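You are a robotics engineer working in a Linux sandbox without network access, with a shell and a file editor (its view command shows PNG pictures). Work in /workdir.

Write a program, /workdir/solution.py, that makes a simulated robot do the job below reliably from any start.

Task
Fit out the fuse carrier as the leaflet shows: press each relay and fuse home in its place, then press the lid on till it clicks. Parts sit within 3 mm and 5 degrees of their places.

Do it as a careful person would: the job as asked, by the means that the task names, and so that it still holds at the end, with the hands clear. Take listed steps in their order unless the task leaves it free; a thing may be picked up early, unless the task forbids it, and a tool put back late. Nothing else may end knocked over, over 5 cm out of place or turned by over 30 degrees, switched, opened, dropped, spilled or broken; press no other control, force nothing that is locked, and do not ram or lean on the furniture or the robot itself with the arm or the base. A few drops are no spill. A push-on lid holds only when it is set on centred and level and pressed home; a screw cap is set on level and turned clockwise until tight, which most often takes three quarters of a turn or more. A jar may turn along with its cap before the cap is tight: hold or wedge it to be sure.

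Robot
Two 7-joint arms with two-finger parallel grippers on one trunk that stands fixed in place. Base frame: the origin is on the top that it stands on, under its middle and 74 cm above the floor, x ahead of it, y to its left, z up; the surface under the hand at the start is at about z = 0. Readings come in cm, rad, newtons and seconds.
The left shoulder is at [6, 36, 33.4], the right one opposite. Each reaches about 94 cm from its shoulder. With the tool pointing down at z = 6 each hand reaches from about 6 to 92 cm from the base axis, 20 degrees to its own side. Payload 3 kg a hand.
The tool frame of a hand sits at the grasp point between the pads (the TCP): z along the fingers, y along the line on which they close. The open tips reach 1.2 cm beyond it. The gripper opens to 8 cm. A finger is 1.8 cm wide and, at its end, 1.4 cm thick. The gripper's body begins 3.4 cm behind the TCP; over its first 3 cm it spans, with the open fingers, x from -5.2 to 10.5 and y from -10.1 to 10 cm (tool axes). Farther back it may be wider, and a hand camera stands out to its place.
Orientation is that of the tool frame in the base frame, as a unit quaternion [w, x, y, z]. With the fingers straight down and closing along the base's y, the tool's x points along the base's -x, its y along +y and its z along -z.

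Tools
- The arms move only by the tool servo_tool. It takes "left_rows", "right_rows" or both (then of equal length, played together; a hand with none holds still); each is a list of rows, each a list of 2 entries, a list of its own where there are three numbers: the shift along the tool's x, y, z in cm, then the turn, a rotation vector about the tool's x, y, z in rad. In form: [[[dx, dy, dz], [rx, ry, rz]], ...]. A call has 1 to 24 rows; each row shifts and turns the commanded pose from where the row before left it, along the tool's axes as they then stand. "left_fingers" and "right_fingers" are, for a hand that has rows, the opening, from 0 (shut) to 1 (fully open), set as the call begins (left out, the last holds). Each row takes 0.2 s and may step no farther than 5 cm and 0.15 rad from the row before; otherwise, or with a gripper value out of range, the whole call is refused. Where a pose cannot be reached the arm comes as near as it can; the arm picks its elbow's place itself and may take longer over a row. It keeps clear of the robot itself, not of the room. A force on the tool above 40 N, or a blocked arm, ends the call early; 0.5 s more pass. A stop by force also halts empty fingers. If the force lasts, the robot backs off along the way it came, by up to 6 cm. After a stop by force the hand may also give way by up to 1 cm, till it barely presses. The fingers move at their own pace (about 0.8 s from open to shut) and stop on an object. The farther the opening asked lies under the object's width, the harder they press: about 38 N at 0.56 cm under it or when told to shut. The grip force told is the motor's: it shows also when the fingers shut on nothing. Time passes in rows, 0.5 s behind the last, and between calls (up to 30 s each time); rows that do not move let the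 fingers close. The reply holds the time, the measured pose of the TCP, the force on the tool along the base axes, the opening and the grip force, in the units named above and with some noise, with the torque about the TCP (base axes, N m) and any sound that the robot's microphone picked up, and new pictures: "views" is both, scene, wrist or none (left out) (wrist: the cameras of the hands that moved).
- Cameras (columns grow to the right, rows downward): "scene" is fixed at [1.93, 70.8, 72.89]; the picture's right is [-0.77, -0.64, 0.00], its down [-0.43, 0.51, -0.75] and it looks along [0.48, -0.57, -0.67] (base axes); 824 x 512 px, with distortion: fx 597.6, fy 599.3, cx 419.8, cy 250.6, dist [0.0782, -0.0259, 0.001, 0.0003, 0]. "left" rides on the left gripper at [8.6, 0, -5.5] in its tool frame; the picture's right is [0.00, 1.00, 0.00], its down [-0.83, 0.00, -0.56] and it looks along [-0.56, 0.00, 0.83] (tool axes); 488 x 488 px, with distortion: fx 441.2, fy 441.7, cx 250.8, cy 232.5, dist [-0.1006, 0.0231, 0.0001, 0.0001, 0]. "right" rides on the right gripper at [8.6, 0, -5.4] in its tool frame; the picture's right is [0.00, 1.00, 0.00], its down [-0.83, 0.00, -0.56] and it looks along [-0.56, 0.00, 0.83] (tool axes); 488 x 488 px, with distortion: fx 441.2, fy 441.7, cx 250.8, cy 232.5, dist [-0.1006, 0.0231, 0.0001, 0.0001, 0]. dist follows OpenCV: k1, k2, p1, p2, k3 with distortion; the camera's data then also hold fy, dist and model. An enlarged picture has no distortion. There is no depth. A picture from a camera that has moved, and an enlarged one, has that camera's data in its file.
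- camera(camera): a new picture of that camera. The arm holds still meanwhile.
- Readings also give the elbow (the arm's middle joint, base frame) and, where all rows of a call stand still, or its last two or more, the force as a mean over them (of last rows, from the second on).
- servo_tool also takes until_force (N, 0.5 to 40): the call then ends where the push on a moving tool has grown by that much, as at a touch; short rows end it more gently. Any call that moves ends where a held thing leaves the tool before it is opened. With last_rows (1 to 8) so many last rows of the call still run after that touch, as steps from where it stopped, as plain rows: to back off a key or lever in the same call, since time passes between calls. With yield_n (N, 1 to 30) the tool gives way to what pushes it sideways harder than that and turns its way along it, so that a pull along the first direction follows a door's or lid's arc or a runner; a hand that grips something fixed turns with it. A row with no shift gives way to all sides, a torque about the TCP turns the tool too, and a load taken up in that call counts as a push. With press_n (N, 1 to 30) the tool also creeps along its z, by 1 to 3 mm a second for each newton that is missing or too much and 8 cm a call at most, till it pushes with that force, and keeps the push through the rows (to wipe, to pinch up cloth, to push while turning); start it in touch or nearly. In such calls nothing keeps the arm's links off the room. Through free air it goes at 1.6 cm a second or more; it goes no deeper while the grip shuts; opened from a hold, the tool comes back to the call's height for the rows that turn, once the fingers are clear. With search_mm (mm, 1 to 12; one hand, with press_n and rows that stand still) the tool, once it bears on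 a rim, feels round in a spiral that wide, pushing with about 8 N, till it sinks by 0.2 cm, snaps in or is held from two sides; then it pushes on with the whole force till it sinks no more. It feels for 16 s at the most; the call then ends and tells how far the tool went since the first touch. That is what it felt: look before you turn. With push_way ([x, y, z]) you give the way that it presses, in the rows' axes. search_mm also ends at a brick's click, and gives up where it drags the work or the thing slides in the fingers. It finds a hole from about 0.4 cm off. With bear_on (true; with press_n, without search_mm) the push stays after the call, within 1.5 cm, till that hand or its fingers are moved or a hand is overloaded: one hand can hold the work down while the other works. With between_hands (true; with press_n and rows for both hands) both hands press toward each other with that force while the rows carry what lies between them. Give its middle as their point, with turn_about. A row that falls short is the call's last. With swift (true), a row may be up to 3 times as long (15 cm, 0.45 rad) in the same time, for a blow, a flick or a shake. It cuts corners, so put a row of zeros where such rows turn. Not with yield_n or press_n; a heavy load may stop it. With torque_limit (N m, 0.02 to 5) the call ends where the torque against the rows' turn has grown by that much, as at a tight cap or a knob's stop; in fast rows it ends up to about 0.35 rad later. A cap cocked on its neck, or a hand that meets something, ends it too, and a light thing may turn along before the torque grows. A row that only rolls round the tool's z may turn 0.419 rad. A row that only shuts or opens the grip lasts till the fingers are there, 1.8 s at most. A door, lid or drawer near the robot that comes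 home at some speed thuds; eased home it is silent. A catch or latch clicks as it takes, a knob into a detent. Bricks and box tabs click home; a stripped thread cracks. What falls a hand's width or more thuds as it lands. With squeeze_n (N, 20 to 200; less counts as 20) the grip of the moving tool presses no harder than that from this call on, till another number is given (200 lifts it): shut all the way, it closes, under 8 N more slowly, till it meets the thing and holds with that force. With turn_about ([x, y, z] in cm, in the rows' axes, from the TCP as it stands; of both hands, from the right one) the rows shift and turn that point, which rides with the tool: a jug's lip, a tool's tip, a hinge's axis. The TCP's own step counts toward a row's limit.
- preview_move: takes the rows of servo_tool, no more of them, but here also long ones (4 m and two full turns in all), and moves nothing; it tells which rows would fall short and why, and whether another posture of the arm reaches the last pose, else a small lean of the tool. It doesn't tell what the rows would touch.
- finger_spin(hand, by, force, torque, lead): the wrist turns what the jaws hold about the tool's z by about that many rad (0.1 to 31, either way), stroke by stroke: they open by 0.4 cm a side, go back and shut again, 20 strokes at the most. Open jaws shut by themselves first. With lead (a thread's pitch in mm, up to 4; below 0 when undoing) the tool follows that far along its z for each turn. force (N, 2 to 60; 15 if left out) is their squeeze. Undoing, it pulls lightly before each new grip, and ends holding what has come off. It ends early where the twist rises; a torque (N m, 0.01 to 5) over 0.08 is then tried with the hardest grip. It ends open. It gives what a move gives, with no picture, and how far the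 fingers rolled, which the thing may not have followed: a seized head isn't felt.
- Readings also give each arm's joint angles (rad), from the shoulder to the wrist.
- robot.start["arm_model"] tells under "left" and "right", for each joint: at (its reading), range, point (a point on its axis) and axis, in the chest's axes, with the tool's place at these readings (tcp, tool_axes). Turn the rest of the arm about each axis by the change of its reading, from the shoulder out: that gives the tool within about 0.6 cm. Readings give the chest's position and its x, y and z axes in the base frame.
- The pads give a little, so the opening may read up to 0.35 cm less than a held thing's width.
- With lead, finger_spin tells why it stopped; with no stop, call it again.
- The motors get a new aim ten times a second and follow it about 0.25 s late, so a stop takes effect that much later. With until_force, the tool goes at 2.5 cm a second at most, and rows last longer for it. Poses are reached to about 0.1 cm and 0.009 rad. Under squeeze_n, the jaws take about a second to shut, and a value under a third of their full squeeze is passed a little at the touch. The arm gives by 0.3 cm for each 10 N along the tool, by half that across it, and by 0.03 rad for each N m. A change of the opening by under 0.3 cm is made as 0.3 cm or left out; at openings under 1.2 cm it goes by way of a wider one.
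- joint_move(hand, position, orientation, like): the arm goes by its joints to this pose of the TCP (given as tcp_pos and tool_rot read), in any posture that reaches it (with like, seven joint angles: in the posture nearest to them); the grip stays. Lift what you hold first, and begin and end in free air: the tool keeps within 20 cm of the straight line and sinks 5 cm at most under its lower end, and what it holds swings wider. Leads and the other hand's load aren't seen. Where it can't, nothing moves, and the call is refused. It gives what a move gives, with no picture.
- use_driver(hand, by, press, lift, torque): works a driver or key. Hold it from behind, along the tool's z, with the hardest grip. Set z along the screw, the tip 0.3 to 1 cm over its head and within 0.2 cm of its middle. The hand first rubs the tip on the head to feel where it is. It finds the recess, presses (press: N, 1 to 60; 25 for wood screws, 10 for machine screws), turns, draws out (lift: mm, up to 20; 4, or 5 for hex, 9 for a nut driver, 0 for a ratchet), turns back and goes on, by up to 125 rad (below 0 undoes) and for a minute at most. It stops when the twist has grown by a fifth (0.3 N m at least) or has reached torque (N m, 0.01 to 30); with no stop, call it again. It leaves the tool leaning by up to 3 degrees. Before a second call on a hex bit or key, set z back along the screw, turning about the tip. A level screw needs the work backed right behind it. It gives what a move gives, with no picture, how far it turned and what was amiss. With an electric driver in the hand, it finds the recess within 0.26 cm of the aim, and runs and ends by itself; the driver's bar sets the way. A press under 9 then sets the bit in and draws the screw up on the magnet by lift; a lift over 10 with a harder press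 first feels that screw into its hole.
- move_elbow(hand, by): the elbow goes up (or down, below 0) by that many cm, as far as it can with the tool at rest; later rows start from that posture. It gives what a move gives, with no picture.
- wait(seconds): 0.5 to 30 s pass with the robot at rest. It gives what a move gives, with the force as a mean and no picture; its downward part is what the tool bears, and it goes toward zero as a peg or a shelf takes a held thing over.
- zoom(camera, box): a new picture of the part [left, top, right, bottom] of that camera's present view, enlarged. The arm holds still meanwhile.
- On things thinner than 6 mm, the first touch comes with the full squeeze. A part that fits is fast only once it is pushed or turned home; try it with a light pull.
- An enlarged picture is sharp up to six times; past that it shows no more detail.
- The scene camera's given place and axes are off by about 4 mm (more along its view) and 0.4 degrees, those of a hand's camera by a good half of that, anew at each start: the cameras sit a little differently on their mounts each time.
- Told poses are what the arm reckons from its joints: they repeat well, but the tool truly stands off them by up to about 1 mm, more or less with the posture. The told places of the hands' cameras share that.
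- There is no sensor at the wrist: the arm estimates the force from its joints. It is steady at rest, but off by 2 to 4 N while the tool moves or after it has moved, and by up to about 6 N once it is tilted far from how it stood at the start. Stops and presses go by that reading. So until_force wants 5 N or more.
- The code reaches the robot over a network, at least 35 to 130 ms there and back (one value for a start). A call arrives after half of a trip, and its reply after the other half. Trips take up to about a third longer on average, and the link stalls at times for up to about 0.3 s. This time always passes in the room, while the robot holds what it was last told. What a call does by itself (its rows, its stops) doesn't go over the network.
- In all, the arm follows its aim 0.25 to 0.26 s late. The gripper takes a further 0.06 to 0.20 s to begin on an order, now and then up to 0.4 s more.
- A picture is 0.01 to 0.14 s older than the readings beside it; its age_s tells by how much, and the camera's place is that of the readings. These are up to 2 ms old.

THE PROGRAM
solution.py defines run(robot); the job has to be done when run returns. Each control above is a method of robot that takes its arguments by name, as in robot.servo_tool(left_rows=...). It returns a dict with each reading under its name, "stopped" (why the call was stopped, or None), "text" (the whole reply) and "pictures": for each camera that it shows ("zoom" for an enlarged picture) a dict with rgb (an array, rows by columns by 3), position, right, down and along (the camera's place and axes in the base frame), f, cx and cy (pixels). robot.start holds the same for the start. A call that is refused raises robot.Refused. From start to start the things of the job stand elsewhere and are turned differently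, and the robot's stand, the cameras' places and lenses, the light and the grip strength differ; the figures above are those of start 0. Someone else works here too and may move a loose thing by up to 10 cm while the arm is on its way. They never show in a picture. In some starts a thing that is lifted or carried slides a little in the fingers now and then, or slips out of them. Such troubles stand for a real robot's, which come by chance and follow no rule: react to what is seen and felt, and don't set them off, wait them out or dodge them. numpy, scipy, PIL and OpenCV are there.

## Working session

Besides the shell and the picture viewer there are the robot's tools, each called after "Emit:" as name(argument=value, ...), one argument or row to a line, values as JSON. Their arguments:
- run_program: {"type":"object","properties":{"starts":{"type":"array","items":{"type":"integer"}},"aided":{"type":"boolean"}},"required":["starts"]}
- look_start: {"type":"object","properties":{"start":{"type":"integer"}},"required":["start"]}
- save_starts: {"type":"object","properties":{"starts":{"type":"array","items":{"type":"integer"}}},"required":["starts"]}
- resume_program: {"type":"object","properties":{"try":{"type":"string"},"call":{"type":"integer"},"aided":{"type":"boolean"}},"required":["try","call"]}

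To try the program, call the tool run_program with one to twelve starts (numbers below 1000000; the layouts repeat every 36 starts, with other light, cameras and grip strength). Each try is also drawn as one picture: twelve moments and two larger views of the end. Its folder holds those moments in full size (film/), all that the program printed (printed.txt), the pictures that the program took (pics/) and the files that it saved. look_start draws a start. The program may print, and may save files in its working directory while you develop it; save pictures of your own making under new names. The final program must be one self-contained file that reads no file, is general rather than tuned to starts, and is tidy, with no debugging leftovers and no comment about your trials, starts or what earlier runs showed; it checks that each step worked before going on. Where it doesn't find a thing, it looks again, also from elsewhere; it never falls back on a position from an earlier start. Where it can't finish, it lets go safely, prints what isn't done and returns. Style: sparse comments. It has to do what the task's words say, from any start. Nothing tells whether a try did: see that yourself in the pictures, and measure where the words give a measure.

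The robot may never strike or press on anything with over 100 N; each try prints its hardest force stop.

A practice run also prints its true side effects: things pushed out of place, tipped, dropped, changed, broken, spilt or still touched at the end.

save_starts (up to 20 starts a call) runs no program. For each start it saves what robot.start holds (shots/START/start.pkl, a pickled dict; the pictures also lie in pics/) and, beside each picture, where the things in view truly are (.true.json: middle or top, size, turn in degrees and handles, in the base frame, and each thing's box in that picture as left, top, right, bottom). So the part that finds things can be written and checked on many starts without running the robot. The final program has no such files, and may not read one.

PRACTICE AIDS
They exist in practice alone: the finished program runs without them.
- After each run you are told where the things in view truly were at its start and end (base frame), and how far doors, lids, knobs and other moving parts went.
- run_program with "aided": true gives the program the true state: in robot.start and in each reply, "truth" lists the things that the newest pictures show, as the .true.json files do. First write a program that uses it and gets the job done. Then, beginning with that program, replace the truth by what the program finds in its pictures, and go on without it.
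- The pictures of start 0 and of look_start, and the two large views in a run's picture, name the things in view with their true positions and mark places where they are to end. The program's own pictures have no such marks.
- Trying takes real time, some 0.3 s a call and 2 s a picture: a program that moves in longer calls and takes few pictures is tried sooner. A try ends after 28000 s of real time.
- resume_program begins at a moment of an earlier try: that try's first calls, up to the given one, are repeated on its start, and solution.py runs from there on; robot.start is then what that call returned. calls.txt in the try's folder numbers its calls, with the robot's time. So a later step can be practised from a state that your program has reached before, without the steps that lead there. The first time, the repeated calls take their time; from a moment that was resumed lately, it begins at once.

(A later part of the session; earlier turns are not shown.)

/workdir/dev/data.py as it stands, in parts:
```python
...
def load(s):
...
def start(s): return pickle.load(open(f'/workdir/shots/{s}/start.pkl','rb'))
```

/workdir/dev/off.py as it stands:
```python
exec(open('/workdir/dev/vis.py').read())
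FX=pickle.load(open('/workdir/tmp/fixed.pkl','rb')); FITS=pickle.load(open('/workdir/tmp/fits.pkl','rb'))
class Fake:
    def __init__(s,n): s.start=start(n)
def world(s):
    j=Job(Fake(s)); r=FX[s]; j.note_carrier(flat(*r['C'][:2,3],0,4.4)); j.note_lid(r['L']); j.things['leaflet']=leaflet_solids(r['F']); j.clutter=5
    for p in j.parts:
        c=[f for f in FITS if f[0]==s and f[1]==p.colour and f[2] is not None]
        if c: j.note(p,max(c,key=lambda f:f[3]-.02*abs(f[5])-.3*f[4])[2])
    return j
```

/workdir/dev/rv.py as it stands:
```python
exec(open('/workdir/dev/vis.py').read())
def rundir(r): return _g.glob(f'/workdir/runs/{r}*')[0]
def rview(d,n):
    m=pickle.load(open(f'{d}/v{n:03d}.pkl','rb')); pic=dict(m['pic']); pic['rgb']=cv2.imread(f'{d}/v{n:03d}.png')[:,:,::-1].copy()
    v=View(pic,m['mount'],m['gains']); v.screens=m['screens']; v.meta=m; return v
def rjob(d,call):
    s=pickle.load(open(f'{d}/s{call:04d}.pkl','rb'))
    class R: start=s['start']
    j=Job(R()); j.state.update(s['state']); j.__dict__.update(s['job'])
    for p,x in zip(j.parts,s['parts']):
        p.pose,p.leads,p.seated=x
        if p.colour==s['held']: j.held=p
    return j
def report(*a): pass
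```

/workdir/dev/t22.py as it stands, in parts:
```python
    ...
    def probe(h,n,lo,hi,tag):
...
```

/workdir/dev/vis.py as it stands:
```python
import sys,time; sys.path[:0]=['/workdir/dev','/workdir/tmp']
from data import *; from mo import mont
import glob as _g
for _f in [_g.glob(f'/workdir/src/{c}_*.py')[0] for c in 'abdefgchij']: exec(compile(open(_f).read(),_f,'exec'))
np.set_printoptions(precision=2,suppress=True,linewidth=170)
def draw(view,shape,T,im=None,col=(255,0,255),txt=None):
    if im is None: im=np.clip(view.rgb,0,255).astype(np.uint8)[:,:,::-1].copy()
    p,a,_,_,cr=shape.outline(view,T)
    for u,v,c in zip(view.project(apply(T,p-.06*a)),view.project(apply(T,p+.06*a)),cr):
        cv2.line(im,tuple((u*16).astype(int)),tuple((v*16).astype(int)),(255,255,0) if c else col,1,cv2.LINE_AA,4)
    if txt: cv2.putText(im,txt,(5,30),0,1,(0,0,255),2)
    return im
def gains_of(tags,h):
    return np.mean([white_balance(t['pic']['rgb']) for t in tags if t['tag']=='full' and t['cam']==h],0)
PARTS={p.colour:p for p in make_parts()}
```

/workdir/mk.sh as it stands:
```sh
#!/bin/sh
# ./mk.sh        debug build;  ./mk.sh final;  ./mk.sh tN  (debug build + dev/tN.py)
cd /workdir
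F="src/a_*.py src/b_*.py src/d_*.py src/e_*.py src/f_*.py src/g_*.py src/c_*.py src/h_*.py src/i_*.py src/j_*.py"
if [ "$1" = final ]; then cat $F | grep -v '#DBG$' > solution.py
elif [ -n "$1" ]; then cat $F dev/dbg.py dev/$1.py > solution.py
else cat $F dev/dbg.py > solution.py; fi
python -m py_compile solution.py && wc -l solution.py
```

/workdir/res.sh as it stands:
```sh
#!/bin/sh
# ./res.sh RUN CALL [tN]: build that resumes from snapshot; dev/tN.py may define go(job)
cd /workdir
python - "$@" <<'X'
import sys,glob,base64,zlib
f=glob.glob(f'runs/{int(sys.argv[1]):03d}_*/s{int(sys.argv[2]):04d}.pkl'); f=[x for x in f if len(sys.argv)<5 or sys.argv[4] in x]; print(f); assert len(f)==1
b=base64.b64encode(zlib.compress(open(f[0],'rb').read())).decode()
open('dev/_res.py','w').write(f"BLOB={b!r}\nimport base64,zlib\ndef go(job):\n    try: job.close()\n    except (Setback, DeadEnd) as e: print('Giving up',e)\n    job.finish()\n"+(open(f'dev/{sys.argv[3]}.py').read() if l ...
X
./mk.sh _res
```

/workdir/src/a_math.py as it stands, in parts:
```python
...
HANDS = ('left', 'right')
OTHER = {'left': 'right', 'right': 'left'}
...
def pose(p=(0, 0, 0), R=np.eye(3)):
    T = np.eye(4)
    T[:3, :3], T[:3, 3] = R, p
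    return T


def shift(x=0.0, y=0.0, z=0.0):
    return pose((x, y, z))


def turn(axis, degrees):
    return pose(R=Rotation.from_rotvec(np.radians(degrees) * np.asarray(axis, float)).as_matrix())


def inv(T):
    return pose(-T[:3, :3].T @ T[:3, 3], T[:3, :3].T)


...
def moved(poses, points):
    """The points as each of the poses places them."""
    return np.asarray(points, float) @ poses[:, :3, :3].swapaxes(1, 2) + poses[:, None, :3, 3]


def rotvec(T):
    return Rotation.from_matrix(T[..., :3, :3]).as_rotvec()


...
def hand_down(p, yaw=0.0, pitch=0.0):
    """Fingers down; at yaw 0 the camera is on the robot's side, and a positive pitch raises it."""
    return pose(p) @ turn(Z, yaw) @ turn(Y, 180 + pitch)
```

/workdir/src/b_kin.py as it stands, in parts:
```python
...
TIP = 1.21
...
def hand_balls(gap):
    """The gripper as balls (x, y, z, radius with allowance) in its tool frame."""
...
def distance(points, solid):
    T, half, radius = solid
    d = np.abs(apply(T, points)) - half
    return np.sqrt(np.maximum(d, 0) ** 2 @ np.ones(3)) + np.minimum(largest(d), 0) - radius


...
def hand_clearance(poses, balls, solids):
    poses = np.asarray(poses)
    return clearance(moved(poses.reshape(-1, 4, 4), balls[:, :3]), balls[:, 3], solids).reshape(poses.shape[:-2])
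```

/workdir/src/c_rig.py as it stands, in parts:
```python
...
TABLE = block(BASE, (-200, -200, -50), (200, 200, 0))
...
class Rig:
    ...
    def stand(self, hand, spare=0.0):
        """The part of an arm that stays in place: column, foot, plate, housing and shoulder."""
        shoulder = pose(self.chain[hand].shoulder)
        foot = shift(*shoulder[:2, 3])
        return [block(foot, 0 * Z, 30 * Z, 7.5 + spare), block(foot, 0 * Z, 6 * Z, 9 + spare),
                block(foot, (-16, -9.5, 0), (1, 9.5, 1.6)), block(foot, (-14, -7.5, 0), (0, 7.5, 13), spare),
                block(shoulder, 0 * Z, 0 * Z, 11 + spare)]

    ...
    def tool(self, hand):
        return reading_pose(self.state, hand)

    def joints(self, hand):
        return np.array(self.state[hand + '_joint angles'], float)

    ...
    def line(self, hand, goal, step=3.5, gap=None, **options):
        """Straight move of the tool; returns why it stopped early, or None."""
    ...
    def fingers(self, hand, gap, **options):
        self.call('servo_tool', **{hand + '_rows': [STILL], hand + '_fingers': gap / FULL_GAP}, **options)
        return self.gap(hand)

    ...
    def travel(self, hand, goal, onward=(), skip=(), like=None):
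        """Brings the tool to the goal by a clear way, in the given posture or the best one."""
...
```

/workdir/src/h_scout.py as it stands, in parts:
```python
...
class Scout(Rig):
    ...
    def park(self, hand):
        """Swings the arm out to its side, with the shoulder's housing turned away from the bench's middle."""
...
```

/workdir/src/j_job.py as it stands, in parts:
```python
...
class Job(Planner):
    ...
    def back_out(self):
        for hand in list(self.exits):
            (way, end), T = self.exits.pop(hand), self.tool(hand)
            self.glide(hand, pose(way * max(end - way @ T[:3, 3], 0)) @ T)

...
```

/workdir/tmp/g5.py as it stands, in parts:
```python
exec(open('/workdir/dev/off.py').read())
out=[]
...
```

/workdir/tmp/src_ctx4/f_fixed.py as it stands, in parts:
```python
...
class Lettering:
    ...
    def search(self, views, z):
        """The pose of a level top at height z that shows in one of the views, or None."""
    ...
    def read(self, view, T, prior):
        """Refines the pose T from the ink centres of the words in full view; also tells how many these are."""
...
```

View /workdir/tmp/m.png

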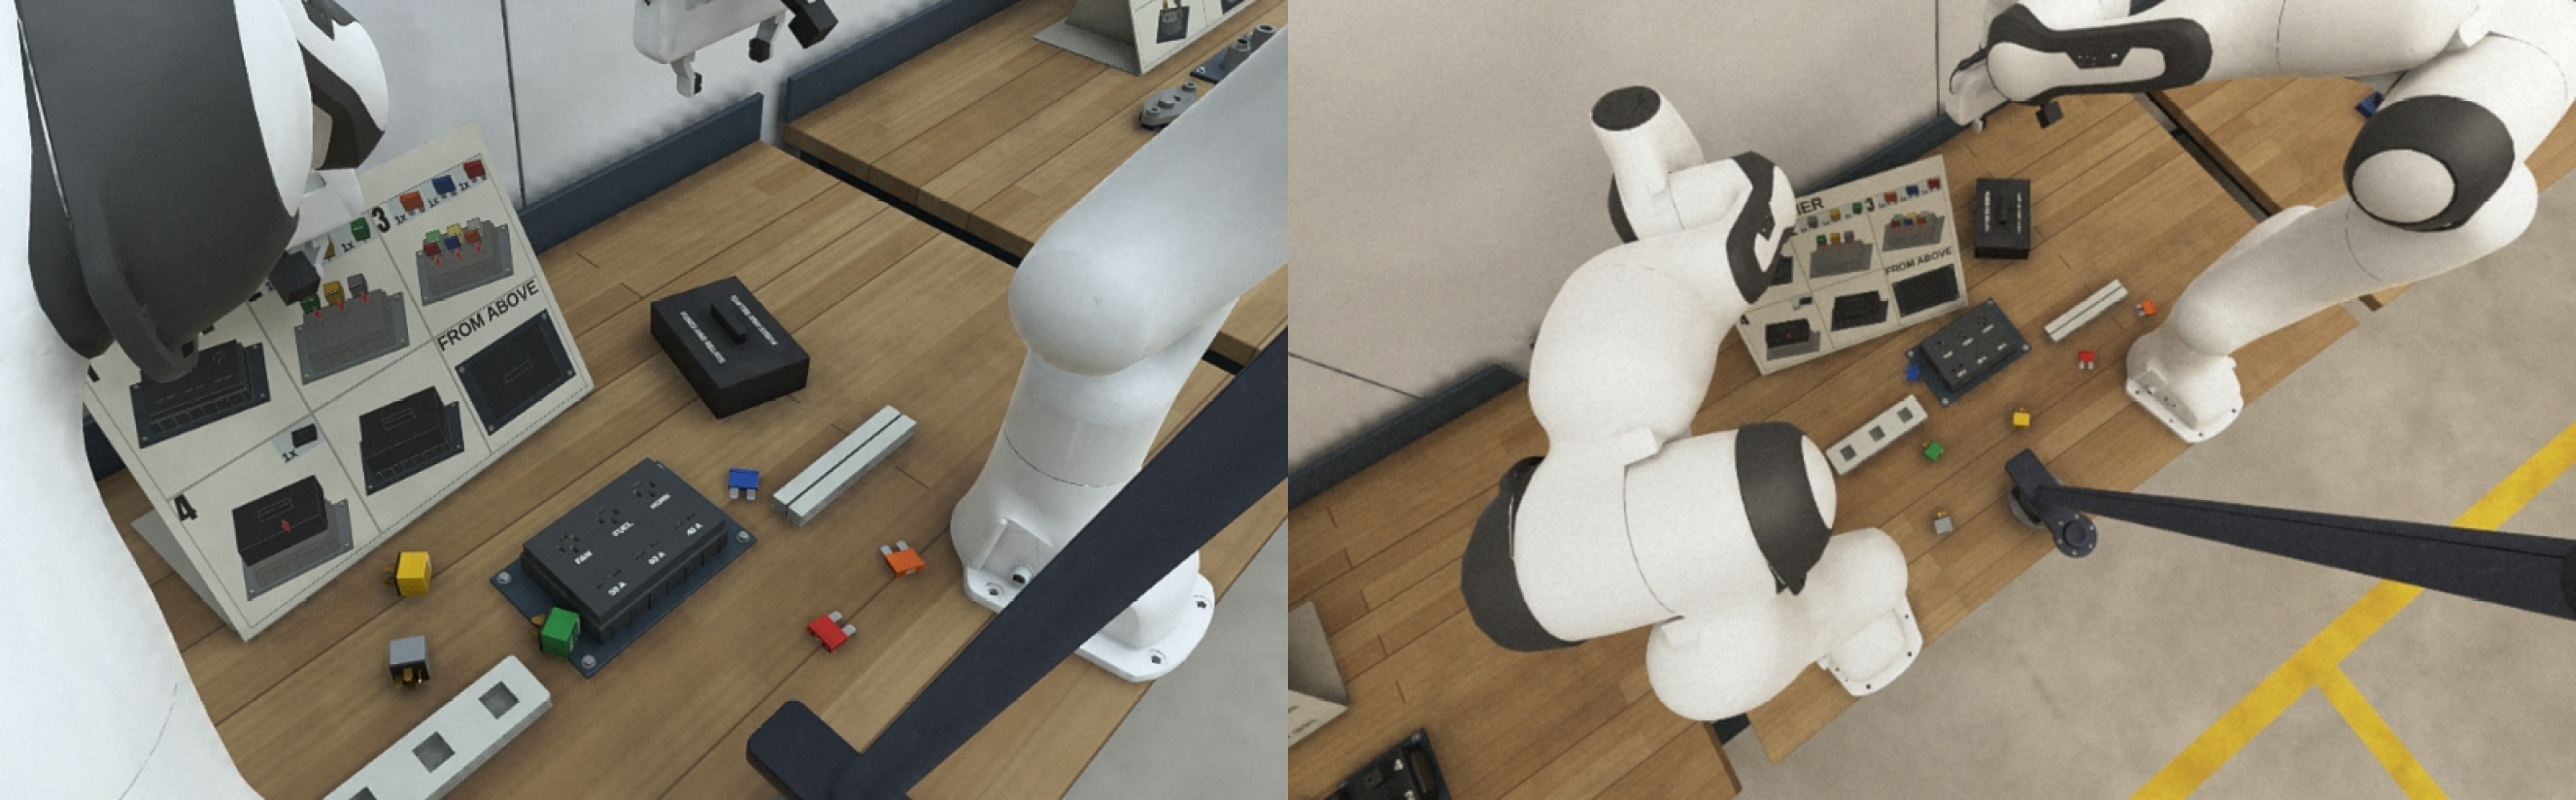

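```bash
cd /workdir; sed -n '385,500p' runs/025_start9/printed.txt | cut -c1-300
```

```text
  [546] jo r  [27.69, -1.82, 17.37] F [-0.3, -1.1, -1.2] g 1.19  
  [548] jo r  [27.81, -44.19, 36.53] F [-1.2, -1.2, 3.0] g 1.19  
  [549] se r {'f': 0.0} [27.82, -44.18, 36.5] F [-1.2, -1.0, 3.3] g 0.0  
   #83 examine orange r1.17 [ 17.04 -40.7    0.46] tilt 90 | err [-0.16  0.1   0.06] tilt 87
== pick_up orange 40 A fuse
   plan_pick 0.1s None
   plan_drag 0.9s ('right', np.float64(8.1), array([ 5.  , -8.66,  0.  ]), array([-0.45,  0.54, -0.71]))
== drag orange 40 A fuse
  [552] se r {'f': 0.0} [27.83, -44.18, 36.5] F [-1.2, -1.0, 3.2] g 0.0  
   PV right hand would fall short: row 1 (row 1: the arm would meet the robot's body; short by 0.8 cm and 0.017 rad; no clear posture reaches the last pose from here; it does with the tool turned by [-0.122, 0.14, 0.192] rad about the base axes)
Trying again: the right arm has no posture for that place
-- call 444
== find orange 40 A fuse
  [553] jo r  [27.83, -44.18, 36.5] F [-1.2, -1.0, 3.3] g 0.0  
   #85 examine orange r1.17 [ 17.04 -40.7    0.46] tilt 90 | err [-0.16  0.1   0.06] tilt 87
== pick_up orange 40 A fuse
   plan_pick 0.1s None
   plan_drag 0.8s ('right', np.float64(8.8), array([ 5.  , -8.66,  0.  ]), array([-0.7 ,  0.12, -0.71]))
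== drag orange 40 A fuse
  [555] se r {'f': 0.0} [27.83, -44.18, 36.5] F [-1.2, -1.0, 3.2] g 0.0  
   PV right hand would fall short: row 1 (row 1: the arm would meet the robot's body; short by 1.0 cm and 0.017 rad; no clear posture reaches the last pose from here; it does with the tool turned by [-0.105, 0.209, 0.122] rad about the base axes)
Trying again: the right arm has no posture for that place
-- call 451
== find orange 40 A fuse
  [557] jo r  [27.83, -44.18, 36.5] F [-1.2, -0.9, 3.2] g 0.0  
   #87 examine orange r1.17 [ 17.04 -40.69   0.46] tilt 90 | err [-0.16  0.11  0.06] tilt 87
== pick_up orange 40 A fuse
   plan_pick 0.1s None
   plan_drag 0.8s ('right', np.float64(9.9), array([ 5.  , -8.66,  0.  ]), array([-0.61,  0.35, -0.71]))
== drag orange 40 A fuse
  [559] se r {'f': 0.0} [27.83, -44.18, 36.5] F [-1.2, -1.0, 3.2] g 0.0  
  [563] jo r  [21.55, -43.86, 13.52] F [-0.9, -2.0, 3.0] g 0.0  
  [564] jo r  [17.83, -41.68, 9.29] F [0.0, -1.4, 3.1] g 0.0  
   #88 again orange r1.07 [ 17.05 -40.55   0.37] tilt 89 | err [-0.15  0.25 -0.03] tilt 87
   #88 again2 orange r1.12 [ 17.05 -40.55   0.43] tilt 90 | err [-0.15  0.25  0.03] tilt 87
  [565] se r  [17.79, -41.58, 9.32] F [-0.3, -1.6, 3.8] g 0.0  
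  [568] se r {'until': 10.0} [17.87, -41.49, 2.83] F [-0.2, -2.8, 4.7] g 0.0  
  [570] se r {'press': 7.0} [17.86, -41.51, 2.73] F [0.0, -2.4, 4.3] g 0.0  
  [574] se r {'press': 7.0} [22.97, -50.24, 1.89] F [-1.0, -1.5, 3.8] g 0.0  
  [576] se r  [22.91, -50.22, 9.31] F [-1.3, -1.7, 3.3] g 0.0  
-- call 468
== find orange 40 A fuse
  [577] jo r  [31.48, -55.24, 19.18] F [-1.4, -1.5, 1.7] g 0.0  
  [579] jo r  [22.54, -48.15, 12.33] F [-0.2, -3.2, 5.1] g 0.0  
  [581] jo r  [24.51, -51.49, 19.95] F [-0.6, -1.8, 1.8] g 0.0  
   #90 examine orange r1.08 [ 17.08 -40.67   0.45] tilt 89 | err [-0.12  0.13  0.05] tilt 87
== pick_up orange 40 A fuse
   plan_pick 0.1s None
   plan_drag 0.8s ('right', np.float64(10.7), array([ 5.  , -8.66,  0.  ]), array([-0.48,  0.55, -0.68]))
== drag orange 40 A fuse
  [584] se r {'f': 0.0} [24.52, -51.47, 19.94] F [-0.4, -1.6, 1.7] g 0.0  
   PV right hand would fall short: row 1 (row 1: the arm would meet the robot's body; short by 0.8 cm and 0.017 rad; no clear posture reaches the last pose from here; it does with the tool turned by [-0.07, 0.175, 0.192] rad about the base axes)
Trying again: the right arm has no posture for that place
-- call 477
== find orange 40 A fuse
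  [586] jo r  [27.5, -45.01, 36.47] F [-0.9, -1.3, 1.8] g 0.0  
   #92 examine orange r1.15 [ 17.14 -40.63   0.44] tilt 90 | err [-0.06  0.17  0.04] tilt 87
== pick_up orange 40 A fuse
   plan_pick 0.1s None
   plan_drag 0.8s ('right', np.float64(11.8), array([ 5.  , -8.66,  0.  ]), array([-0.7 ,  0.12, -0.71]))
== drag orange 40 A fuse
  [588] se r {'f': 0.0} [27.51, -45.04, 36.46] F [-0.7, -1.4, 2.1] g 0.0  
   PV right hand would fall short: row 1 (row 1: the arm would meet the robot's body; short by 0.8 cm and 0.017 rad; no clear posture reaches the last pose from here; it does with the tool turned by [-0.105, 0.209, 0.14] rad about the base axes)
Trying again: the right arm has no posture for that place
-- call 484
== find orange 40 A fuse
  [590] jo r  [27.51, -45.04, 36.46] F [-0.7, -1.4, 2.2] g 0.0  
   #94 examine orange r1.16 [ 17.13 -40.63   0.44] tilt 90 | err [-0.07  0.17  0.04] tilt 87
== pick_up orange 40 A fuse
   plan_pick 0.1s None
   plan_drag 0.8s ('right', np.float64(12.8), array([ 5.  , -8.66,  0.  ]), array([-0.54,  0.45, -0.71]))
== drag orange 40 A fuse
  [592] se r {'f': 0.0} [27.51, -45.04, 36.46] F [-0.7, -1.4, 2.2] g 0.0  
  [595] jo r  [35.93, -41.86, 23.73] F [-1.2, -1.7, 5.2] g 0.0  
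  [597] jo r  [17.87, -41.7, 9.26] F [-0.2, -2.7, 4.9] g 0.0  
   #95 again orange r1.12 [ 17.09 -40.53   0.34] tilt 89 | err [-0.11  0.27 -0.06] tilt 87
   #95 again2 orange r1.16 [ 17.09 -40.52   0.42] tilt 90 | err [-0.11  0.28  0.02] tilt 87
  [598] se r  [17.92, -41.58, 9.39] F [-0.8, -3.0, 4.4] g 0.0  
   PV right hand would fall short: row 4, 5 (row 4: the arm would meet the robot's body; short by 0.9 cm and 0.0 rad; no clear posture reaches the last pose from here; it does with the tool turned by [-0.14, 0.122, 0.192] rad about the base axes)
Trying again: the right arm cannot get there
  [599] se r  [17.92, -41.58, 9.39] F [-0.8, -3.0, 4.5] g 0.0  
-- call 497
== find orange 40 A fuse
  [602] jo r  [31.96, -53.49, 27.82] F [-0.6, -3.1, 3.4] g 0.0  
  [604] jo r  [27.1, -47.93, 19.01] F [-1.3, -3.9, 4.5] g 0.0  
  [606] jo r  [30.39, -51.44, 35.52] F [-0.6, -0.1, -0.4] g 0.0  
   #97 examine orange r1.03 [ 17.31 -41.12   0.44] tilt 89 | err [ 0.11 -0.32  0.04] tilt 87
== pick_up orange 40 A fuse
   plan_pick 0.1s None
   plan_drag 1.2s ('right', np.float64(10.5), array([ 5.  , -8.66,  0.  ]), array([-0.37,  0.63, -0.68]))
== drag orange 40 A fuse
  [610] se r {'f': 0.0} [30.41, -51.43, 35.5] F [-0.6, -0.1, -0.4] g 0.0  
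  [611] jo r  [28.78, -55.15, 39.49] F [-1.5, -0.4, -0.5] g 0.0  
  [615] jo r  [16.31, -42.29, 9.49] F [-0.6, -3.4, 3.9] g 0.0  
   #98 again orange r1.07 [ 17.1  -40.71   0.45] tilt 87 | err [-0.1   0.09  0.05] tilt 87
   #98 again2 orange r1.06 [ 17.1  -40.72   0.46] tilt 90 | err [-0.1   0.08  0.06] tilt 87
  [616] se r  [16.18, -41.98, 9.49] F [-1.0, -3.7, 4.2] g 0.0  
  [620] se r {'until': 10.0} [16.08, -41.83, 3.02] F [-1.8, -3.2, 3.7] g 0.0  
  [621] se r {'press': 7.0} [16.09, -41.84, 2.94] F [-2.0, -3.7, 4.6] g 0.0  
  [626] se r {'press': 7.0} [21.09, -50.51, 2.0] F [-1.1, -2.6, 2.2] g 0.0  
  [627] se r  [21.11, -50.53, 9.58] F [-0.9, -2.1, 2.0] g 0.0  
-- call 516
== find orange 40 A fuse
  [630] jo r  [24.56, -51.58, 19.95] F [-0.7, -1.6, 2.4] g 0.0  
   #100 examine orange r1.06 [ 17.07 -40.68   0.45] tilt 89 | err [-0.13  0.12  0.05] tilt 87
== pick_up orange 40 A fuse
   plan_pick 0.1s None
   plan_drag 0.8s ('right', np.float64(14.4), array([ 2.59, -9.66,  0.  ]), array([-0.72,  0.14, -0.68]))
== drag orange 40 A fuse
  [633] se r {'f': 0.0} [24.57, -51.59, 19.97] F [-0.7, -1.5, 2.4] g 0.0  
   PV right hand would fall short: row 1 (row 1: the arm would meet the robot's body; short by 0.4 cm and 0.017 rad; no clear posture reaches the last pose from here; it does with the tool turned by [-0.122, 0.157, 0.157] rad about the base axes)
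Trying again: the right arm has no posture for that place
-- call 523
== find orange 40 A fuse
  [637] jo r  [26.14, -52.64, 35.52] F [0.2, -0.5, 0.3] g 0.0  
   #102 examine orange r1.03 [ 17.18 -41.07   0.45] tilt 89 | err [-0.02 -0.27  0.05] tilt 87
```

```bash
cd /workdir; grep -n "plan_drag\|PV\|Trying" runs/025_start5/printed.txt | sed 's/np.float64//g; s/array//g' | cut -c1-260 | tail -62 | head -40; grep -n "call" runs/025_start5/printed.txt | tail -32 | tr '\n' ' '
```

```text
773:   PV left hand would fall short: row 1 (row 1: the arm would meet the other arm; short by 13.6 cm and 1.449 rad; no clear posture reaches the last pose from here; it does with the tool turned by [-0.367, -0.07, 0.367] rad about the base axes)
774:Trying again: the left arm has no posture for that place
781:   plan_drag 5.9s ('left', (17.1), ([ 0., 10.,  0.]), ([-0.47, -0.05, -0.88]))
784:   PV left hand would fall short: row 1 (row 1: the arm would meet the robot's body; short by 6.5 cm and 0.157 rad; no clear posture reaches the last pose from here; it does with the tool turned by [-0.227, 0.035, 0.122] rad about the base axes)
785:Trying again: the left arm has no posture for that place
792:   plan_drag 5.8s ('left', (17.3), ([2.59, 9.66, 0.  ]), ([-0.36, -0.64, -0.68]))
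795:   PV left hand would fall short: row 1 (row 1: the arm would meet the robot's body; short by 1.8 cm and 0.175 rad; no clear posture reaches the last pose from here; it does with the tool turned by [-0.244, 0.035, 0.105] rad about the base axes)
796:Trying again: the left arm has no posture for that place
803:   plan_drag 6.1s ('right', (17.4), ([2.59, 9.66, 0.  ]), ([-0.01, -0.73, -0.68]))
809:   PV right hand would fall short: row 1 (row 1: the arm would meet the robot's body; short by 21.9 cm and 1.047 rad; no clear posture reaches the last pose from here; it does with the tool turned by [-0.454, 0.192, -0.192] rad about the base axes)
810:Trying again: the right arm has no posture for that place
819:   plan_drag 5.7s ('left', (17.9), ([ 0., 10.,  0.]), ([-0.19, -0.43, -0.88]))
822:   PV left hand would fall short: row 1 (row 1: the arm would meet the robot's body; short by 1.4 cm and 0.052 rad; no clear posture reaches the last pose from here)
823:Trying again: the left arm has no posture for that place
830:   plan_drag 5.9s ('right', (17.9), ([2.59, 9.66, 0.  ]), ([-0.36, -0.64, -0.68]))
836:   PV right hand would fall short: row 1 (row 1: the arm would meet the robot's body; short by 20.5 cm and 0.628 rad; no clear posture reaches the last pose from here; it does with the tool turned by [-0.244, 0.035, 0.105] rad about the base axes)
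837:Trying again: the right arm has no posture for that place
846:   plan_drag 5.9s ('right', (18.2), ([ 0., 10.,  0.]), ([-0.63, -0.37, -0.68]))
851:   PV right hand would fall short: row 1 (row 1: the arm would meet the robot's body; short by 13.2 cm and 0.314 rad; no clear posture reaches the last pose from here)
852:Trying again: the right arm has no posture for that place
861:   plan_drag 6.1s ('left', (18.7), ([5.  , 8.66, 0.  ]), ([-0.38, -0.28, -0.88]))
864:   PV left hand would fall short: row 1 (row 1: the arm would meet the robot's body; short by 6.9 cm and 0.14 rad; no clear posture reaches the last pose from here; it does with the tool turned by [-0.227, -0.07, 0.122] rad about the base axes)
865:Trying again: the left arm has no posture for that place
872:   plan_drag 6.0s ('left', (19.1), ([ 0., 10.,  0.]), ([-0.73,  0.01, -0.68]))
875:   PV left hand would fall short: row 1 (row 1: the arm would meet the other arm; short by 21.3 cm and 1.728 rad; no clear posture reaches the last pose from here; it does with the tool turned by [-0.175, -0.07, 0.192] rad about the base axes)
876:Trying again: the left arm has no posture for that place
883:   plan_drag 6.0s ('right', (19.1), ([-2.59,  9.66,  0.  ]), ([-0.24, -0.14, -0.96]))
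888:   PV right hand would fall short: row 1 (row 1: joint 2, 4 at its end (1 is at the shoulder); short by 26.1 cm and 0.873 rad; no clear posture reaches the last pose from here; it does with the tool turned by [-0.489, 0.14, 0.105] rad about the base axes)
889:Trying again: the right arm has no posture for that place
898:   plan_drag 5.5s ('right', (19.4), ([2.59, 9.66, 0.  ]), ([ 0.01, -0.73, -0.68]))
904:   PV right hand would fall short: row 1 (row 1: the arm would meet the robot's body; short by 25.0 cm and 0.977 rad; no clear posture reaches the last pose from here; it does with the tool turned by [-0.227, -0.087, 0.105] rad about the base axes)
905:Trying again: the right arm has no posture for that place
914:   plan_drag 5.1s ('left', (19.4), ([ 0., 10.,  0.]), ([-0.21, -0.42, -0.88]))
917:   PV left hand would fall short: row 1 (row 1: the arm would meet the robot's body; short by 0.5 cm and 0.017 rad; no clear posture reaches the last pose from here; it does with the tool turned by [-0.419, -0.244, 0.209] rad about the base axes)
918:Trying again: the left arm has no posture for that place
925:   plan_drag 5.1s ('left', (19.9), ([ 0., 10.,  0.]), ([-0.35, -0.61, -0.71]))
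928:   PV left hand would fall short: row 1 (row 1: the arm would meet the robot's body; short by 2.7 cm and 0.297 rad; no clear posture reaches the last pose from here; it does with the tool turned by [-0.227, -0.017, 0.14] rad about the base axes)
929:Trying again: the left arm has no posture for that place
936:   plan_drag 5.0s ('right', (20.2), ([-2.98, 11.11,  0.  ]), ([-0.47,  0.03, -0.88]))
942:   PV right hand would fall short: row 1 (row 1: the arm would meet the robot's body; short by 23.5 cm and 0.803 rad; no clear posture reaches the last pose from here; it does with the tool turned by [-0.209, -0.122, 0.105] rad about the base axes)
618:-- call 608 629:-- call 614 643:-- call 624 656:-- call 633 667:-- call 640 681:-- call 651 697:-- call 664 713:-- call 676 726:-- call 684 737:-- call 691 748:-- call 698 762:-- call 709 775:-- call 717 786:-- call 724 797:-- call 731 811:-- call 741 824:-- call 749 838:-- call 760 853:-- call 771 866:-- call 780 877:-- call 787 890:-- call 796 906:-- call 809 919:-- call 817 930:-- call 824 944:-- call 834 957:-- call 842 968:-- call 848 982:-- call 859 998:-- call 872 1011:-- call 881 1022:-- call 888 
```

```bash
cd /workdir; cat > tmp/p1.py <<'X'
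exec(open('/workdir/dev/off.py').read())
import re
o=pickle.load(open('runs/022_start0/probe.pkl','rb'))
import collections
c=collections.Counter(re.sub(r'[-\d.]+','#',x['text'])[:260] for x in o)
for k,v in c.most_common(20): print(v,k)
X
python tmp/p1.py; python - <<'X'
import pickle
s=pickle.load(open('/workdir/shots/5/start.pkl','rb'))
print(s['arm_model']['right']); print(s['chest position'])
X
```

```text
245 every row is in reach
38 left hand would fall short: row # (row #: the arm would meet the other arm; short by # cm and # rad; no clear posture reaches the last pose from here; it does with the tool turned by [#, #, #] rad about the base axes)
36 left hand would fall short: row # (row #: the arm would meet the robot's body; short by # cm and # rad; no clear posture reaches the last pose from here; it does with the tool turned by [#, #, #] rad about the base axes)
35 left hand would fall short: row # (row #: joint #, # at its end (# is at the shoulder); short by # cm and # rad; another posture of the arm reaches the last pose)
30 left hand would fall short: row # (row #: the arm would meet the robot's body; short by # cm and # rad; another posture of the arm reaches the last pose)
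25 left hand would fall short: row # (row #: joint #, # at its end (# is at the shoulder); short by # cm and # rad; no clear posture reaches the last pose from here; it does with the tool turned by [#, #, #] rad about the base axes)
24 left hand would fall short: row # (row #: joint # at its end (# is at the shoulder); short by # cm and # rad; another posture of the arm reaches the last pose)
11 left hand would fall short: row # (row #: joint # at its end (# is at the shoulder); short by # cm and # rad; no clear posture reaches the last pose from here; it does with the tool turned by [#, #, #] rad about the base axes)
8 left hand would fall short: row # (row #: the arm would meet the other arm; short by # cm and # rad; another posture of the arm reaches the last pose)
5 left hand would fall short: row # (row #: joint #, # at its end (# is at the shoulder); short by # cm and # rad; no clear posture reaches the last pose from here)
2 left hand would fall short: row # (row #: the arm would meet the robot's body; short by # cm and # rad; no clear posture reaches the last pose from here)
1 left hand would fall short: row # (row #: the arm would meet the other arm; short by # cm and # rad; no clear posture reaches the last pose from here)
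{'at': [0.01641, -0.45187, 0.01798, 2.52584, 0.00733, 1.06744, 0.02862], 'range': [[-2.86234, 2.86234], [-1.72788, 1.72788], [-2.86234, 2.86234], [0.10472, 3.03687], [-2.86234, 2.86234], [-0.57596, 3.12414], [-3.64774, 2.07694]], 'point': [[6.0, -36.0, 0.0], [6.0, -36.0, 0.0], [-7.79, -36.23, 28.43], [-0.38, -35.96, 32.03], [37.22, -34.82, 20.74], [37.22, -34.82, 20.74], [46.02, -34.58, 10.04]], 'axis': [[0.0, 0.0, 1.0], [-0.0164, 0.9999, 0.0], [-0.4365, -0.0072, 0.8997], [-0.0327, 0.9994, -0.0079], [0.8756, 0.0248, -0.4823], [-0.0291, 0.9996, -0.0014], [0.0001, -0.0014, -1.0]], 'slides': [False, False, False, False, False, False, False], 'tcp': [46.02, -34.59, 0.04], 'tool_axes': [[-1.0, -0.0004, -0.0001], [-0.0004, 1.0, -0.0014], [0.0001, -0.0014, -1.0]]}
[0.0, 0.01, 33.4]
```

```bash
cd /workdir; cat > dev/t26.py <<'X'
def go(j):
    rng=np.random.default_rng(0); out=[]; base=np.array([6,-36,0.]); robot=j.robot
    j.back_out()
    def tip(th,r,z,yaw,pitch,lean):
        return hand_down(base+turn(Z,th)[:3,0]*r+z*Z,yaw,pitch)@turn(X,lean)@shift(z=-TIP)
    for h,ths in (('left',(57,95,10)),('right',(57,-20,-80))):
        j.park(OTHER[h]); j.fingers(h,0)
        for th in ths:
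            for rel in (180,135,90,45,0,-45,-90,-135):
                yaw=th+rel
                for r0,p0 in ((25,0),(29,0),(25,20)):
                    try: j.travel(h,tip(th,r0,12,yaw,p0,0)); break
                    except Setback as e: pass
                else: print('skip',h,th,rel); continue
                for k in range(16):
                    c=np.cos(np.radians(rel)); s=np.sin(np.radians(rel))
                    pitch=rng.uniform(10,58) if c>.5 else rng.uniform(-33,0) if c<-.5 else rng.uniform(-25,45)
                    a=(yaw+rng.uniform(-22,22),pitch,rng.uniform(-22,22)*(k%2)); z=1.2 if k<12 else rng.uniform(3,12)
                    P=[tip(th,r,z,*a) for r in np.linspace(22,8.2,24)]
                    rows=[[D[:3,3].tolist(),rotvec(D).tolist()] for D in (inv(x)@y for x,y in zip([j.tool(h)]+P,P))]
                    t=robot.preview_move(**{h+'_rows':rows})['text']
                    out.append(dict(h=h,th=th,rel=rel,a=a,z=z,P=P,text=t,q=j.joints(h),qo=j.joints(OTHER[h])))
            pickle.dump(out,open('probe.pkl','wb'))
    for o in out[:5]: print(o['text'])
X
./res.sh 25 608 t26 start5
```

```text
['runs/025_start5/s0608.pkl']
2176 solution.py
```

Emit:
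resume_program(
  try="025_start5",
  call=608,
  aided=true,
)

```text
start 5: the program ran to its end; ended at 1120 s after 847 calls; force stops 0; side effects: none; picture: runs/026_start5/film.png
truly, at the start (base frame, cm): green fan relay middle [27.8, 3.2, 1.9], turned 150.0 degrees; yellow fuel relay middle [41.6, 8.8, 1.4], turned -132.0 degrees; grey horn relay middle [33.7, 13.7, 1.4], turned -32.0 degrees; red maxi fuse middle [12.2, -14.9, 0.4], turned 173.0 degrees; blue maxi fuse middle [28.6, -21.3, 0.4], turned 40.0 degrees; orange maxi fuse middle [12.9, -25.5, 0.4], turned -114.0 degrees; fuse carrier lid middle [42.8, -33.7, 3.1], turned 163.0 degrees; leaflet middle [57.0, 1.9, 13.3], turned -85.0 degrees
truly, at the end (base frame, cm): green fan relay middle [32.4, -2.4, 5.2], turned -90.0 degrees; yellow fuel relay middle [32.4, -7.0, 5.2], turned -90.0 degrees; grey horn relay middle [32.4, -11.6, 5.2], turned -90.0 degrees; red maxi fuse middle [27.2, -2.4, 4.9], turned 90.0 degrees; blue maxi fuse middle [27.2, -7.1, 4.9], turned 90.0 degrees; orange maxi fuse middle [12.9, -25.5, 0.4], turned -114.0 degrees; fuse carrier lid middle [42.8, -33.7, 3.1], turned 163.0 degrees
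g 0.0  
  [1016] jo r  [19.61, -15.05, 13.17] F [-2.7, -0.7, 0.1] g 0.0  
  [1020] jo r  [19.61, -15.01, 13.22] F [0.0, -0.8, 2.7] g 0.0  
  [1024] jo r  [19.63, -15.07, 13.22] F [-1.9, -1.0, 1.8] g 0.0  
  [1030] jo r  [29.53, -44.54, 13.21] F [-0.2, -0.3, 0.8] g 0.0  
  [1034] jo r  [29.53, -44.62, 13.22] F [-0.7, 0.4, 1.9] g 0.0  
  [1040] jo r  [55.09, -54.18, 17.05] F [-0.5, 0.5, 1.1] g 0.0  
  [1045] jo r  [29.5, -44.59, 13.21] F [0.0, 0.8, 2.2] g 0.0  
  [1049] jo r  [29.53, -44.58, 13.18] F [-0.3, -0.4, 2.2] g 0.0  
  [1055] jo r  [56.69, -55.66, 29.42] F [-0.9, 1.0, 0.6] g 0.0  
  [1059] jo r  [29.54, -44.55, 13.15] F [-0.8, -0.7, 1.1] g 0.0  
  [1063] jo r  [29.49, -44.56, 13.18] F [-0.3, -0.3, 1.8] g 0.0  
  [1068] jo r  [29.51, -44.6, 13.18] F [-2.1, 1.2, 2.4] g 0.0  
  [1071] jo r  [29.51, -44.58, 13.18] F [-0.6, 0.6, 1.6] g 0.0  
  [1076] jo r  [10.3, -60.66, 13.17] F [-0.3, -0.1, 1.9] g 0.0  
  [1080] jo r  [10.35, -60.58, 13.18] F [-1.1, -0.7, 2.0] g 0.0  
  [1086] jo r  [15.72, -89.71, 29.52] F [-2.1, 2.2, 1.9] g 0.0  
  [1091] jo r  [10.35, -60.57, 13.19] F [-1.1, -0.9, 1.4] g 0.0  
  [1095] jo r  [10.34, -60.61, 13.19] F [-0.8, 0.4, 1.7] g 0.0  
  [1102] jo r  [14.16, -89.74, 29.39] F [-0.7, 0.9, 0.8] g 0.0  
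  [1106] jo r  [10.38, -60.65, 13.23] F [-1.6, -0.8, 1.7] g 0.0  
  [1110] jo r  [10.37, -60.64, 13.22] F [-3.2, 0.0, 2.2] g 0.0  
  [1114] jo r  [10.33, -60.61, 13.2] F [-1.0, 0.4, 2.2] g 0.0  
  [1118] jo r  [10.36, -60.64, 13.2] F [-0.6, -0.5, 2.0] g 0.0  
left hand would fall short: row 14, 15, 16, 17, 18, 19, 20, 21, 22, 23, 24 (row 14: the arm would meet the robot's body; short by 0.5 cm and 0.0 rad; no clear posture reaches the last pose from here)
left hand would fall short: row 19, 20, 21, 22, 23, 24 (row 19: the arm would meet the robot's body; short by 0.4 cm and 0.0 rad; no clear posture reaches the last pose from here)
left hand would fall short: row 14, 15, 16, 17, 18, 19, 20, 21, 22, 23, 24 (row 14: the arm would meet the robot's body; short by 0.4 cm and 0.0 rad; no clear posture reaches the last pose from here)
left hand would fall short: row 12, 13, 14, 15, 16, 17, 18, 19, 20, 21, 22, 23, 24 (row 12: the arm would meet the robot's body; short by 0.6 cm and 0.0 rad; no clear posture reaches the last pose from here)
left hand would fall short: row 13, 14, 15, 16, 17, 18, 19, 20, 21, 22, 23, 24 (row 13: the arm would meet the robot's body; short by 0.8 cm and 0.0 rad; no clear posture reaches the last pose from here)
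```

```bash
cd /workdir; ./mk.sh; cat > tmp/p2.py <<'X'
exec(open('/workdir/dev/rv.py').read())
import re
o=pickle.load(open('runs/026_start5/probe.pkl','rb'))
j=rjob(rundir('025_start5'),608)
rows=[]
R=np.linspace(22,8.2,24)
for x in o:
    m=re.search(r'\(row (\d+): ([^;]*); short by ([\d.]+) cm and ([\d.]+)',x['text'])
    if not m: x['n']=25; x['why']='ok'; x['rb']=8; continue
    x['n']=int(m[1]); x['why']=m[2][-12:]; x['sh']=float(m[3]); x['rb']=R[x['n']-1]+min(x['sh'],0.9)
pickle.dump(o,open('tmp/probe2.pkl','wb'))
import collections
print(collections.Counter((x['h'],x['why'],x['n']>1) for x in o))
for h in HANDS:
  for x in o:
    if x['h']==h and x['n']>1 and x['z']<2 and x['rb']<13.3:
        T=pose((x['rb']-8.2)*turn(Z,x['th'])[:3,0])@x['P'][-1]
        b=hand_balls(0); g=[hand_clearance(T,b[s],j.stand('right')) for s in (slice(0,64),slice(64,90),slice(90,104),slice(104,108),slice(108,112),slice(112,114),slice(114,None))]
        tb=hand_clearance(T,b[64:],[TABLE])
        print(h[0],x['th'],np.round([x['a'][0]-x['th'],*x['a'][1:]]),round(x['rb'],1),x['why'],np.round(g,1),'tb',np.round(tb,1))
X
python tmp/p2.py | cut -c1-150 | head -150
```

```text
2143 solution.py
Counter({('left', "robot's body", True): 224, ('right', "robot's body", True): 196, ('right', 'he shoulder)', False): 161, ('left', "robot's body", Fa
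l 57 [194. -32.  18.] 11.6 robot's body [1.8 3.4 4.1 1.9 5.  5.  5. ] tb -0.4
l 57 [196. -27.   2.] 12.8 robot's body [2.7 3.6 4.2 1.9 5.  5.  5. ] tb 1.0
l 57 [177. -23.  -0.] 13.1 robot's body [3.2 3.9 4.4 1.7 5.  5.  5. ] tb 1.8
l 57 [188. -29.   6.] 12.2 robot's body [2.4 3.6 4.2 1.7 5.  5.  5. ] tb 0.6
l 57 [29. 55.  0.] 11.3 robot's body [1.2 3.5 4.3 5.  1.9 5.  5. ] tb 0.0
l 57 [ 37.  58. -14.] 10.2 robot's body [0.3 3.1 3.9 5.  2.  5.  5. ] tb -0.5
l 57 [34. 51. -0.] 12.1 robot's body [1.9 3.4 4.2 5.  2.  5.  5. ] tb 0.6
l 57 [ 54.  42. -15.] 11.5 robot's body [1.1 1.  1.8 5.  1.9 5.  5. ] tb 1.4
l 57 [13. 56. -1.] 10.8 robot's body [1.1 4.2 5.  5.  1.8 5.  5. ] tb -0.1
l 57 [-53.  48.   0.] 12.7 robot's body [2.2 0.8 1.7 5.  2.2 5.  5. ] tb 1.0
l 57 [-30.  57.  -3.] 11.2 robot's body [1.1 3.2 4.  5.  1.9 5.  5. ] tb -0.2
l 57 [-24.  57.   0.] 11.1 robot's body [1.1 3.9 4.7 5.  2.1 5.  5. ] tb -0.2
l 57 [-27.  46.  -1.] 13.1 robot's body [2.9 4.5 5.  5.  2.1 5.  5. ] tb 1.3
l 57 [-36.  51.  -0.] 12.1 robot's body [1.8 3.1 3.9 5.  2.1 5.  5. ] tb 0.6
l 57 [-156.  -31.    0.] 12.5 robot's body [2.3 3.  3.6 2.  5.  5.  5. ] tb 0.4
l 57 [-141.  -30.    0.] 12.9 robot's body [2.4 1.6 2.2 2.2 5.  5.  5. ] tb 0.4
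l 57 [-138.  -30.   -5.] 13.2 robot's body [2.7 1.  1.6 2.1 5.  5.  5. ] tb 0.4
l 10 [190. -30.  16.] 11.6 robot's body [1.8 3.2 3.9 1.5 5.  5.  5. ] tb 0.1
l 10 [178. -26.  15.] 12.4 robot's body [2.5 3.4 3.9 1.3 5.  5.  5. ] tb 1.0
l 10 [180. -20. -13.] 13.1 robot's body [3.2 3.6 4.1 1.3 5.  5.  5. ] tb 2.1
l 10 [47. 52.  9.] 12.9 robot's body [2.4 0.9 1.9 5.  2.1 5.  5. ] tb 0.3
l 10 [-6. 53. 15.] 11.0 robot's body [1.4 4.4 5.  5.  1.5 5.  5. ] tb 0.2
l 10 [19. 47.  2.] 12.8 robot's body [2.8 4.9 5.  5.  1.9 5.  5. ] tb 1.2
l 10 [-7. 54.  0.] 10.8 robot's body [1.2 4.2 5.  5.  1.4 5.  5. ] tb 0.2
l 10 [18. 41. -9.] 13.1 robot's body [3.2 5.  5.  5.  1.6 5.  5. ] tb 1.9
l 10 [-149.  -32.   -0.] 12.5 robot's body [2.1 2.3 3.  2.1 5.  5.  5. ] tb 0.2
r 57 [192. -24.  -0.] 13.1 robot's body [3.1 3.7 4.2 1.7 5.  5.  5. ] tb 1.7
r 57 [179. -22.  -0.] 13.0 robot's body [3.2 3.8 4.2 1.5 5.  5.  5. ] tb 1.9
r 57 [137. -28.   0.] 13.2 robot's body [2.7 0.9 1.5 2.3 5.  5.  5. ] tb 0.9
r -20 [175. -22.   0.] 12.5 robot's body [2.6 3.2 3.8 1.  5.  5.  5. ] tb 1.9
r -20 [172. -20.  -0.] 12.9 robot's body [2.9 3.3 3.8 1.  5.  5.  5. ] tb 2.4
r -20 [-145.  -23.   -0.] 12.9 robot's body [2.4 1.4 2.  1.5 5.  5.  5. ] tb 1.8
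r -80 [171. -15.  -0.] 12.8 robot's body [2.3 2.7 3.1 0.3 5.  5.  3.8] tb 3.2
r -80 [174. -14.  -0.] 12.9 robot's body [2.4 2.8 3.2 0.3 5.  5.  3.7] tb 3.4
r -80 [166.  -9. -15.] 13.2 robot's body [2.6 2.6 2.9 0.4 5.  4.8 3.8] tb 2.7
r -80 [-137.  -23.    7.] 12.3 robot's body [1.7 0.4 1.  1.5 5.  4.5 5. ] tb 1.7
```

```bash
cd /workdir; cat > tmp/p3.py <<'X'
exec(open('/workdir/dev/rv.py').read())
o=[x for x in pickle.load(open('tmp/probe2.pkl','rb')) if x['n']>1 and x['n']<25 and x['why']!='he shoulder)']
import collections
print(collections.Counter((x['h'],x['why']) for x in o))
j=rjob(rundir('025_start5'),608)
b=hand_balls(0); grp=np.zeros(len(b),int)
for i,s in enumerate((slice(0,64),slice(64,90),slice(90,104),slice(104,108),slice(108,110),slice(110,112),slice(112,114),slice(114,None))): grp[s]=i
names='finger bodylow bodyup box cam stalk side wrist'.split()
T=np.array([pose((x['rb']-8.2)*turn(Z,x['th'])[:3,0])@x['P'][-1] for x in o]); left=np.array([x['h']=='left' for x in o])
P=moved(T,b[:,:3])-[6,-36,0]
g=np.array([np.min([distance(moved(T[i:i+1],b[:,:3])[0],s)-b[:,3] for s in j.stand('right')],0) for i in range(len(T))])
for h,m in (('left',left),('right',~left)):
    print(h,np.percentile(g[m].min(1),(5,25,50,75,90,95,100)))
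import matplotlib; matplotlib.use('Agg'); import matplotlib.pyplot as plt
f,ax=plt.subplots(2,3,figsize=(15,10))
for a,(h,th) in zip(ax.ravel(),[('left',10),('left',57),('left',95),('right',-20),('right',57),('right',-80)]):
    for i,x in enumerate(o):
        if x['h']==h and x['th']==th:
            r=np.hypot(*P[i,:,:2].T)-b[:,3]; k=g[i].argmin()
            a.plot(r[k],P[i,k,2],'o',color=f'C{grp[k]}',ms=4)
    a.set_title(f'{h} {th}'); a.set_xlim(5,14); a.grid()
for i,n in enumerate(names): ax[0,0].plot([],[],'o',color=f'C{i}',label=n)
ax[0,0].legend(); plt.tight_layout(); plt.savefig('tmp/m.png',dpi=80)
X
python tmp/p3.py
```

```text
Counter({('left', "robot's body"): 224, ('right', "robot's body"): 196, ('left', 'he other arm'): 23})
left [0.28 1.02 1.35 1.73 2.15 2.45 7.16]
right [-0.31  0.39  0.95  1.4   1.9   2.39  3.71]Traceback (most recent call last):
  File "/workdir/tmp/p3.py", line 14, in <module>
    import matplotlib; matplotlib.use('Agg'); import matplotlib.pyplot as plt
    ^^^^^^^^^^^^^^^^^
ModuleNotFoundError: No module named 'matplotlib'
```

```bash
cd /workdir; python - <<'X'
s=open('tmp/p3.py').read(); s=s[:s.index('import matplotlib')]
s+='''
COL=[(0,0,0),(255,0,0),(255,180,0),(0,0,255),(0,160,0),(0,220,220),(200,0,200),(120,120,120)]
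ims=[]
for h,th in [('left',10),('left',57),('left',95),('right',-20),('right',57),('right',-80)]:
    im=np.full((420,400,3),255,np.uint8); to=lambda r,z:(int((r-5)*45),int(410-z*14))
    for r in range(5,14): cv2.line(im,to(r,0),to(r,29),(220,220,220)); cv2.putText(im,str(r),to(r,-.5),0,.4,(0,0,0))
    for z in range(0,30,5): cv2.line(im,to(5,z),to(14,z),(220,220,220)); cv2.putText(im,str(z),to(5,z+.2),0,.4,(0,0,0))
    for i,x in enumerate(o):
        if x['h']==h and x['th']==th:
            r=np.hypot(*P[i,:,:2].T)-b[:,3]; k=r.argmin()
            cv2.circle(im,to(r[k],P[i,k,2]),3,COL[grp[k]],-1)
    cv2.putText(im,f'{h} {th}',(250,20),0,.6,(0,0,0)); ims.append(im)
for i,n in enumerate(names): cv2.putText(ims[0],n,(300,50+18*i),0,.5,COL[i])
cv2.imwrite('tmp/m.png',np.vstack([np.hstack(ims[:3]),np.hstack(ims[3:])]))
'''
open('tmp/p3.py','w').write(s)
X
python tmp/p3.py
```

```text
Counter({('left', "robot's body"): 224, ('right', "robot's body"): 196, ('left', 'he other arm'): 23})
left [0.28 1.02 1.35 1.73 2.15 2.45 7.16]
right [-0.31  0.39  0.95  1.4   1.9   2.39  3.71]
```

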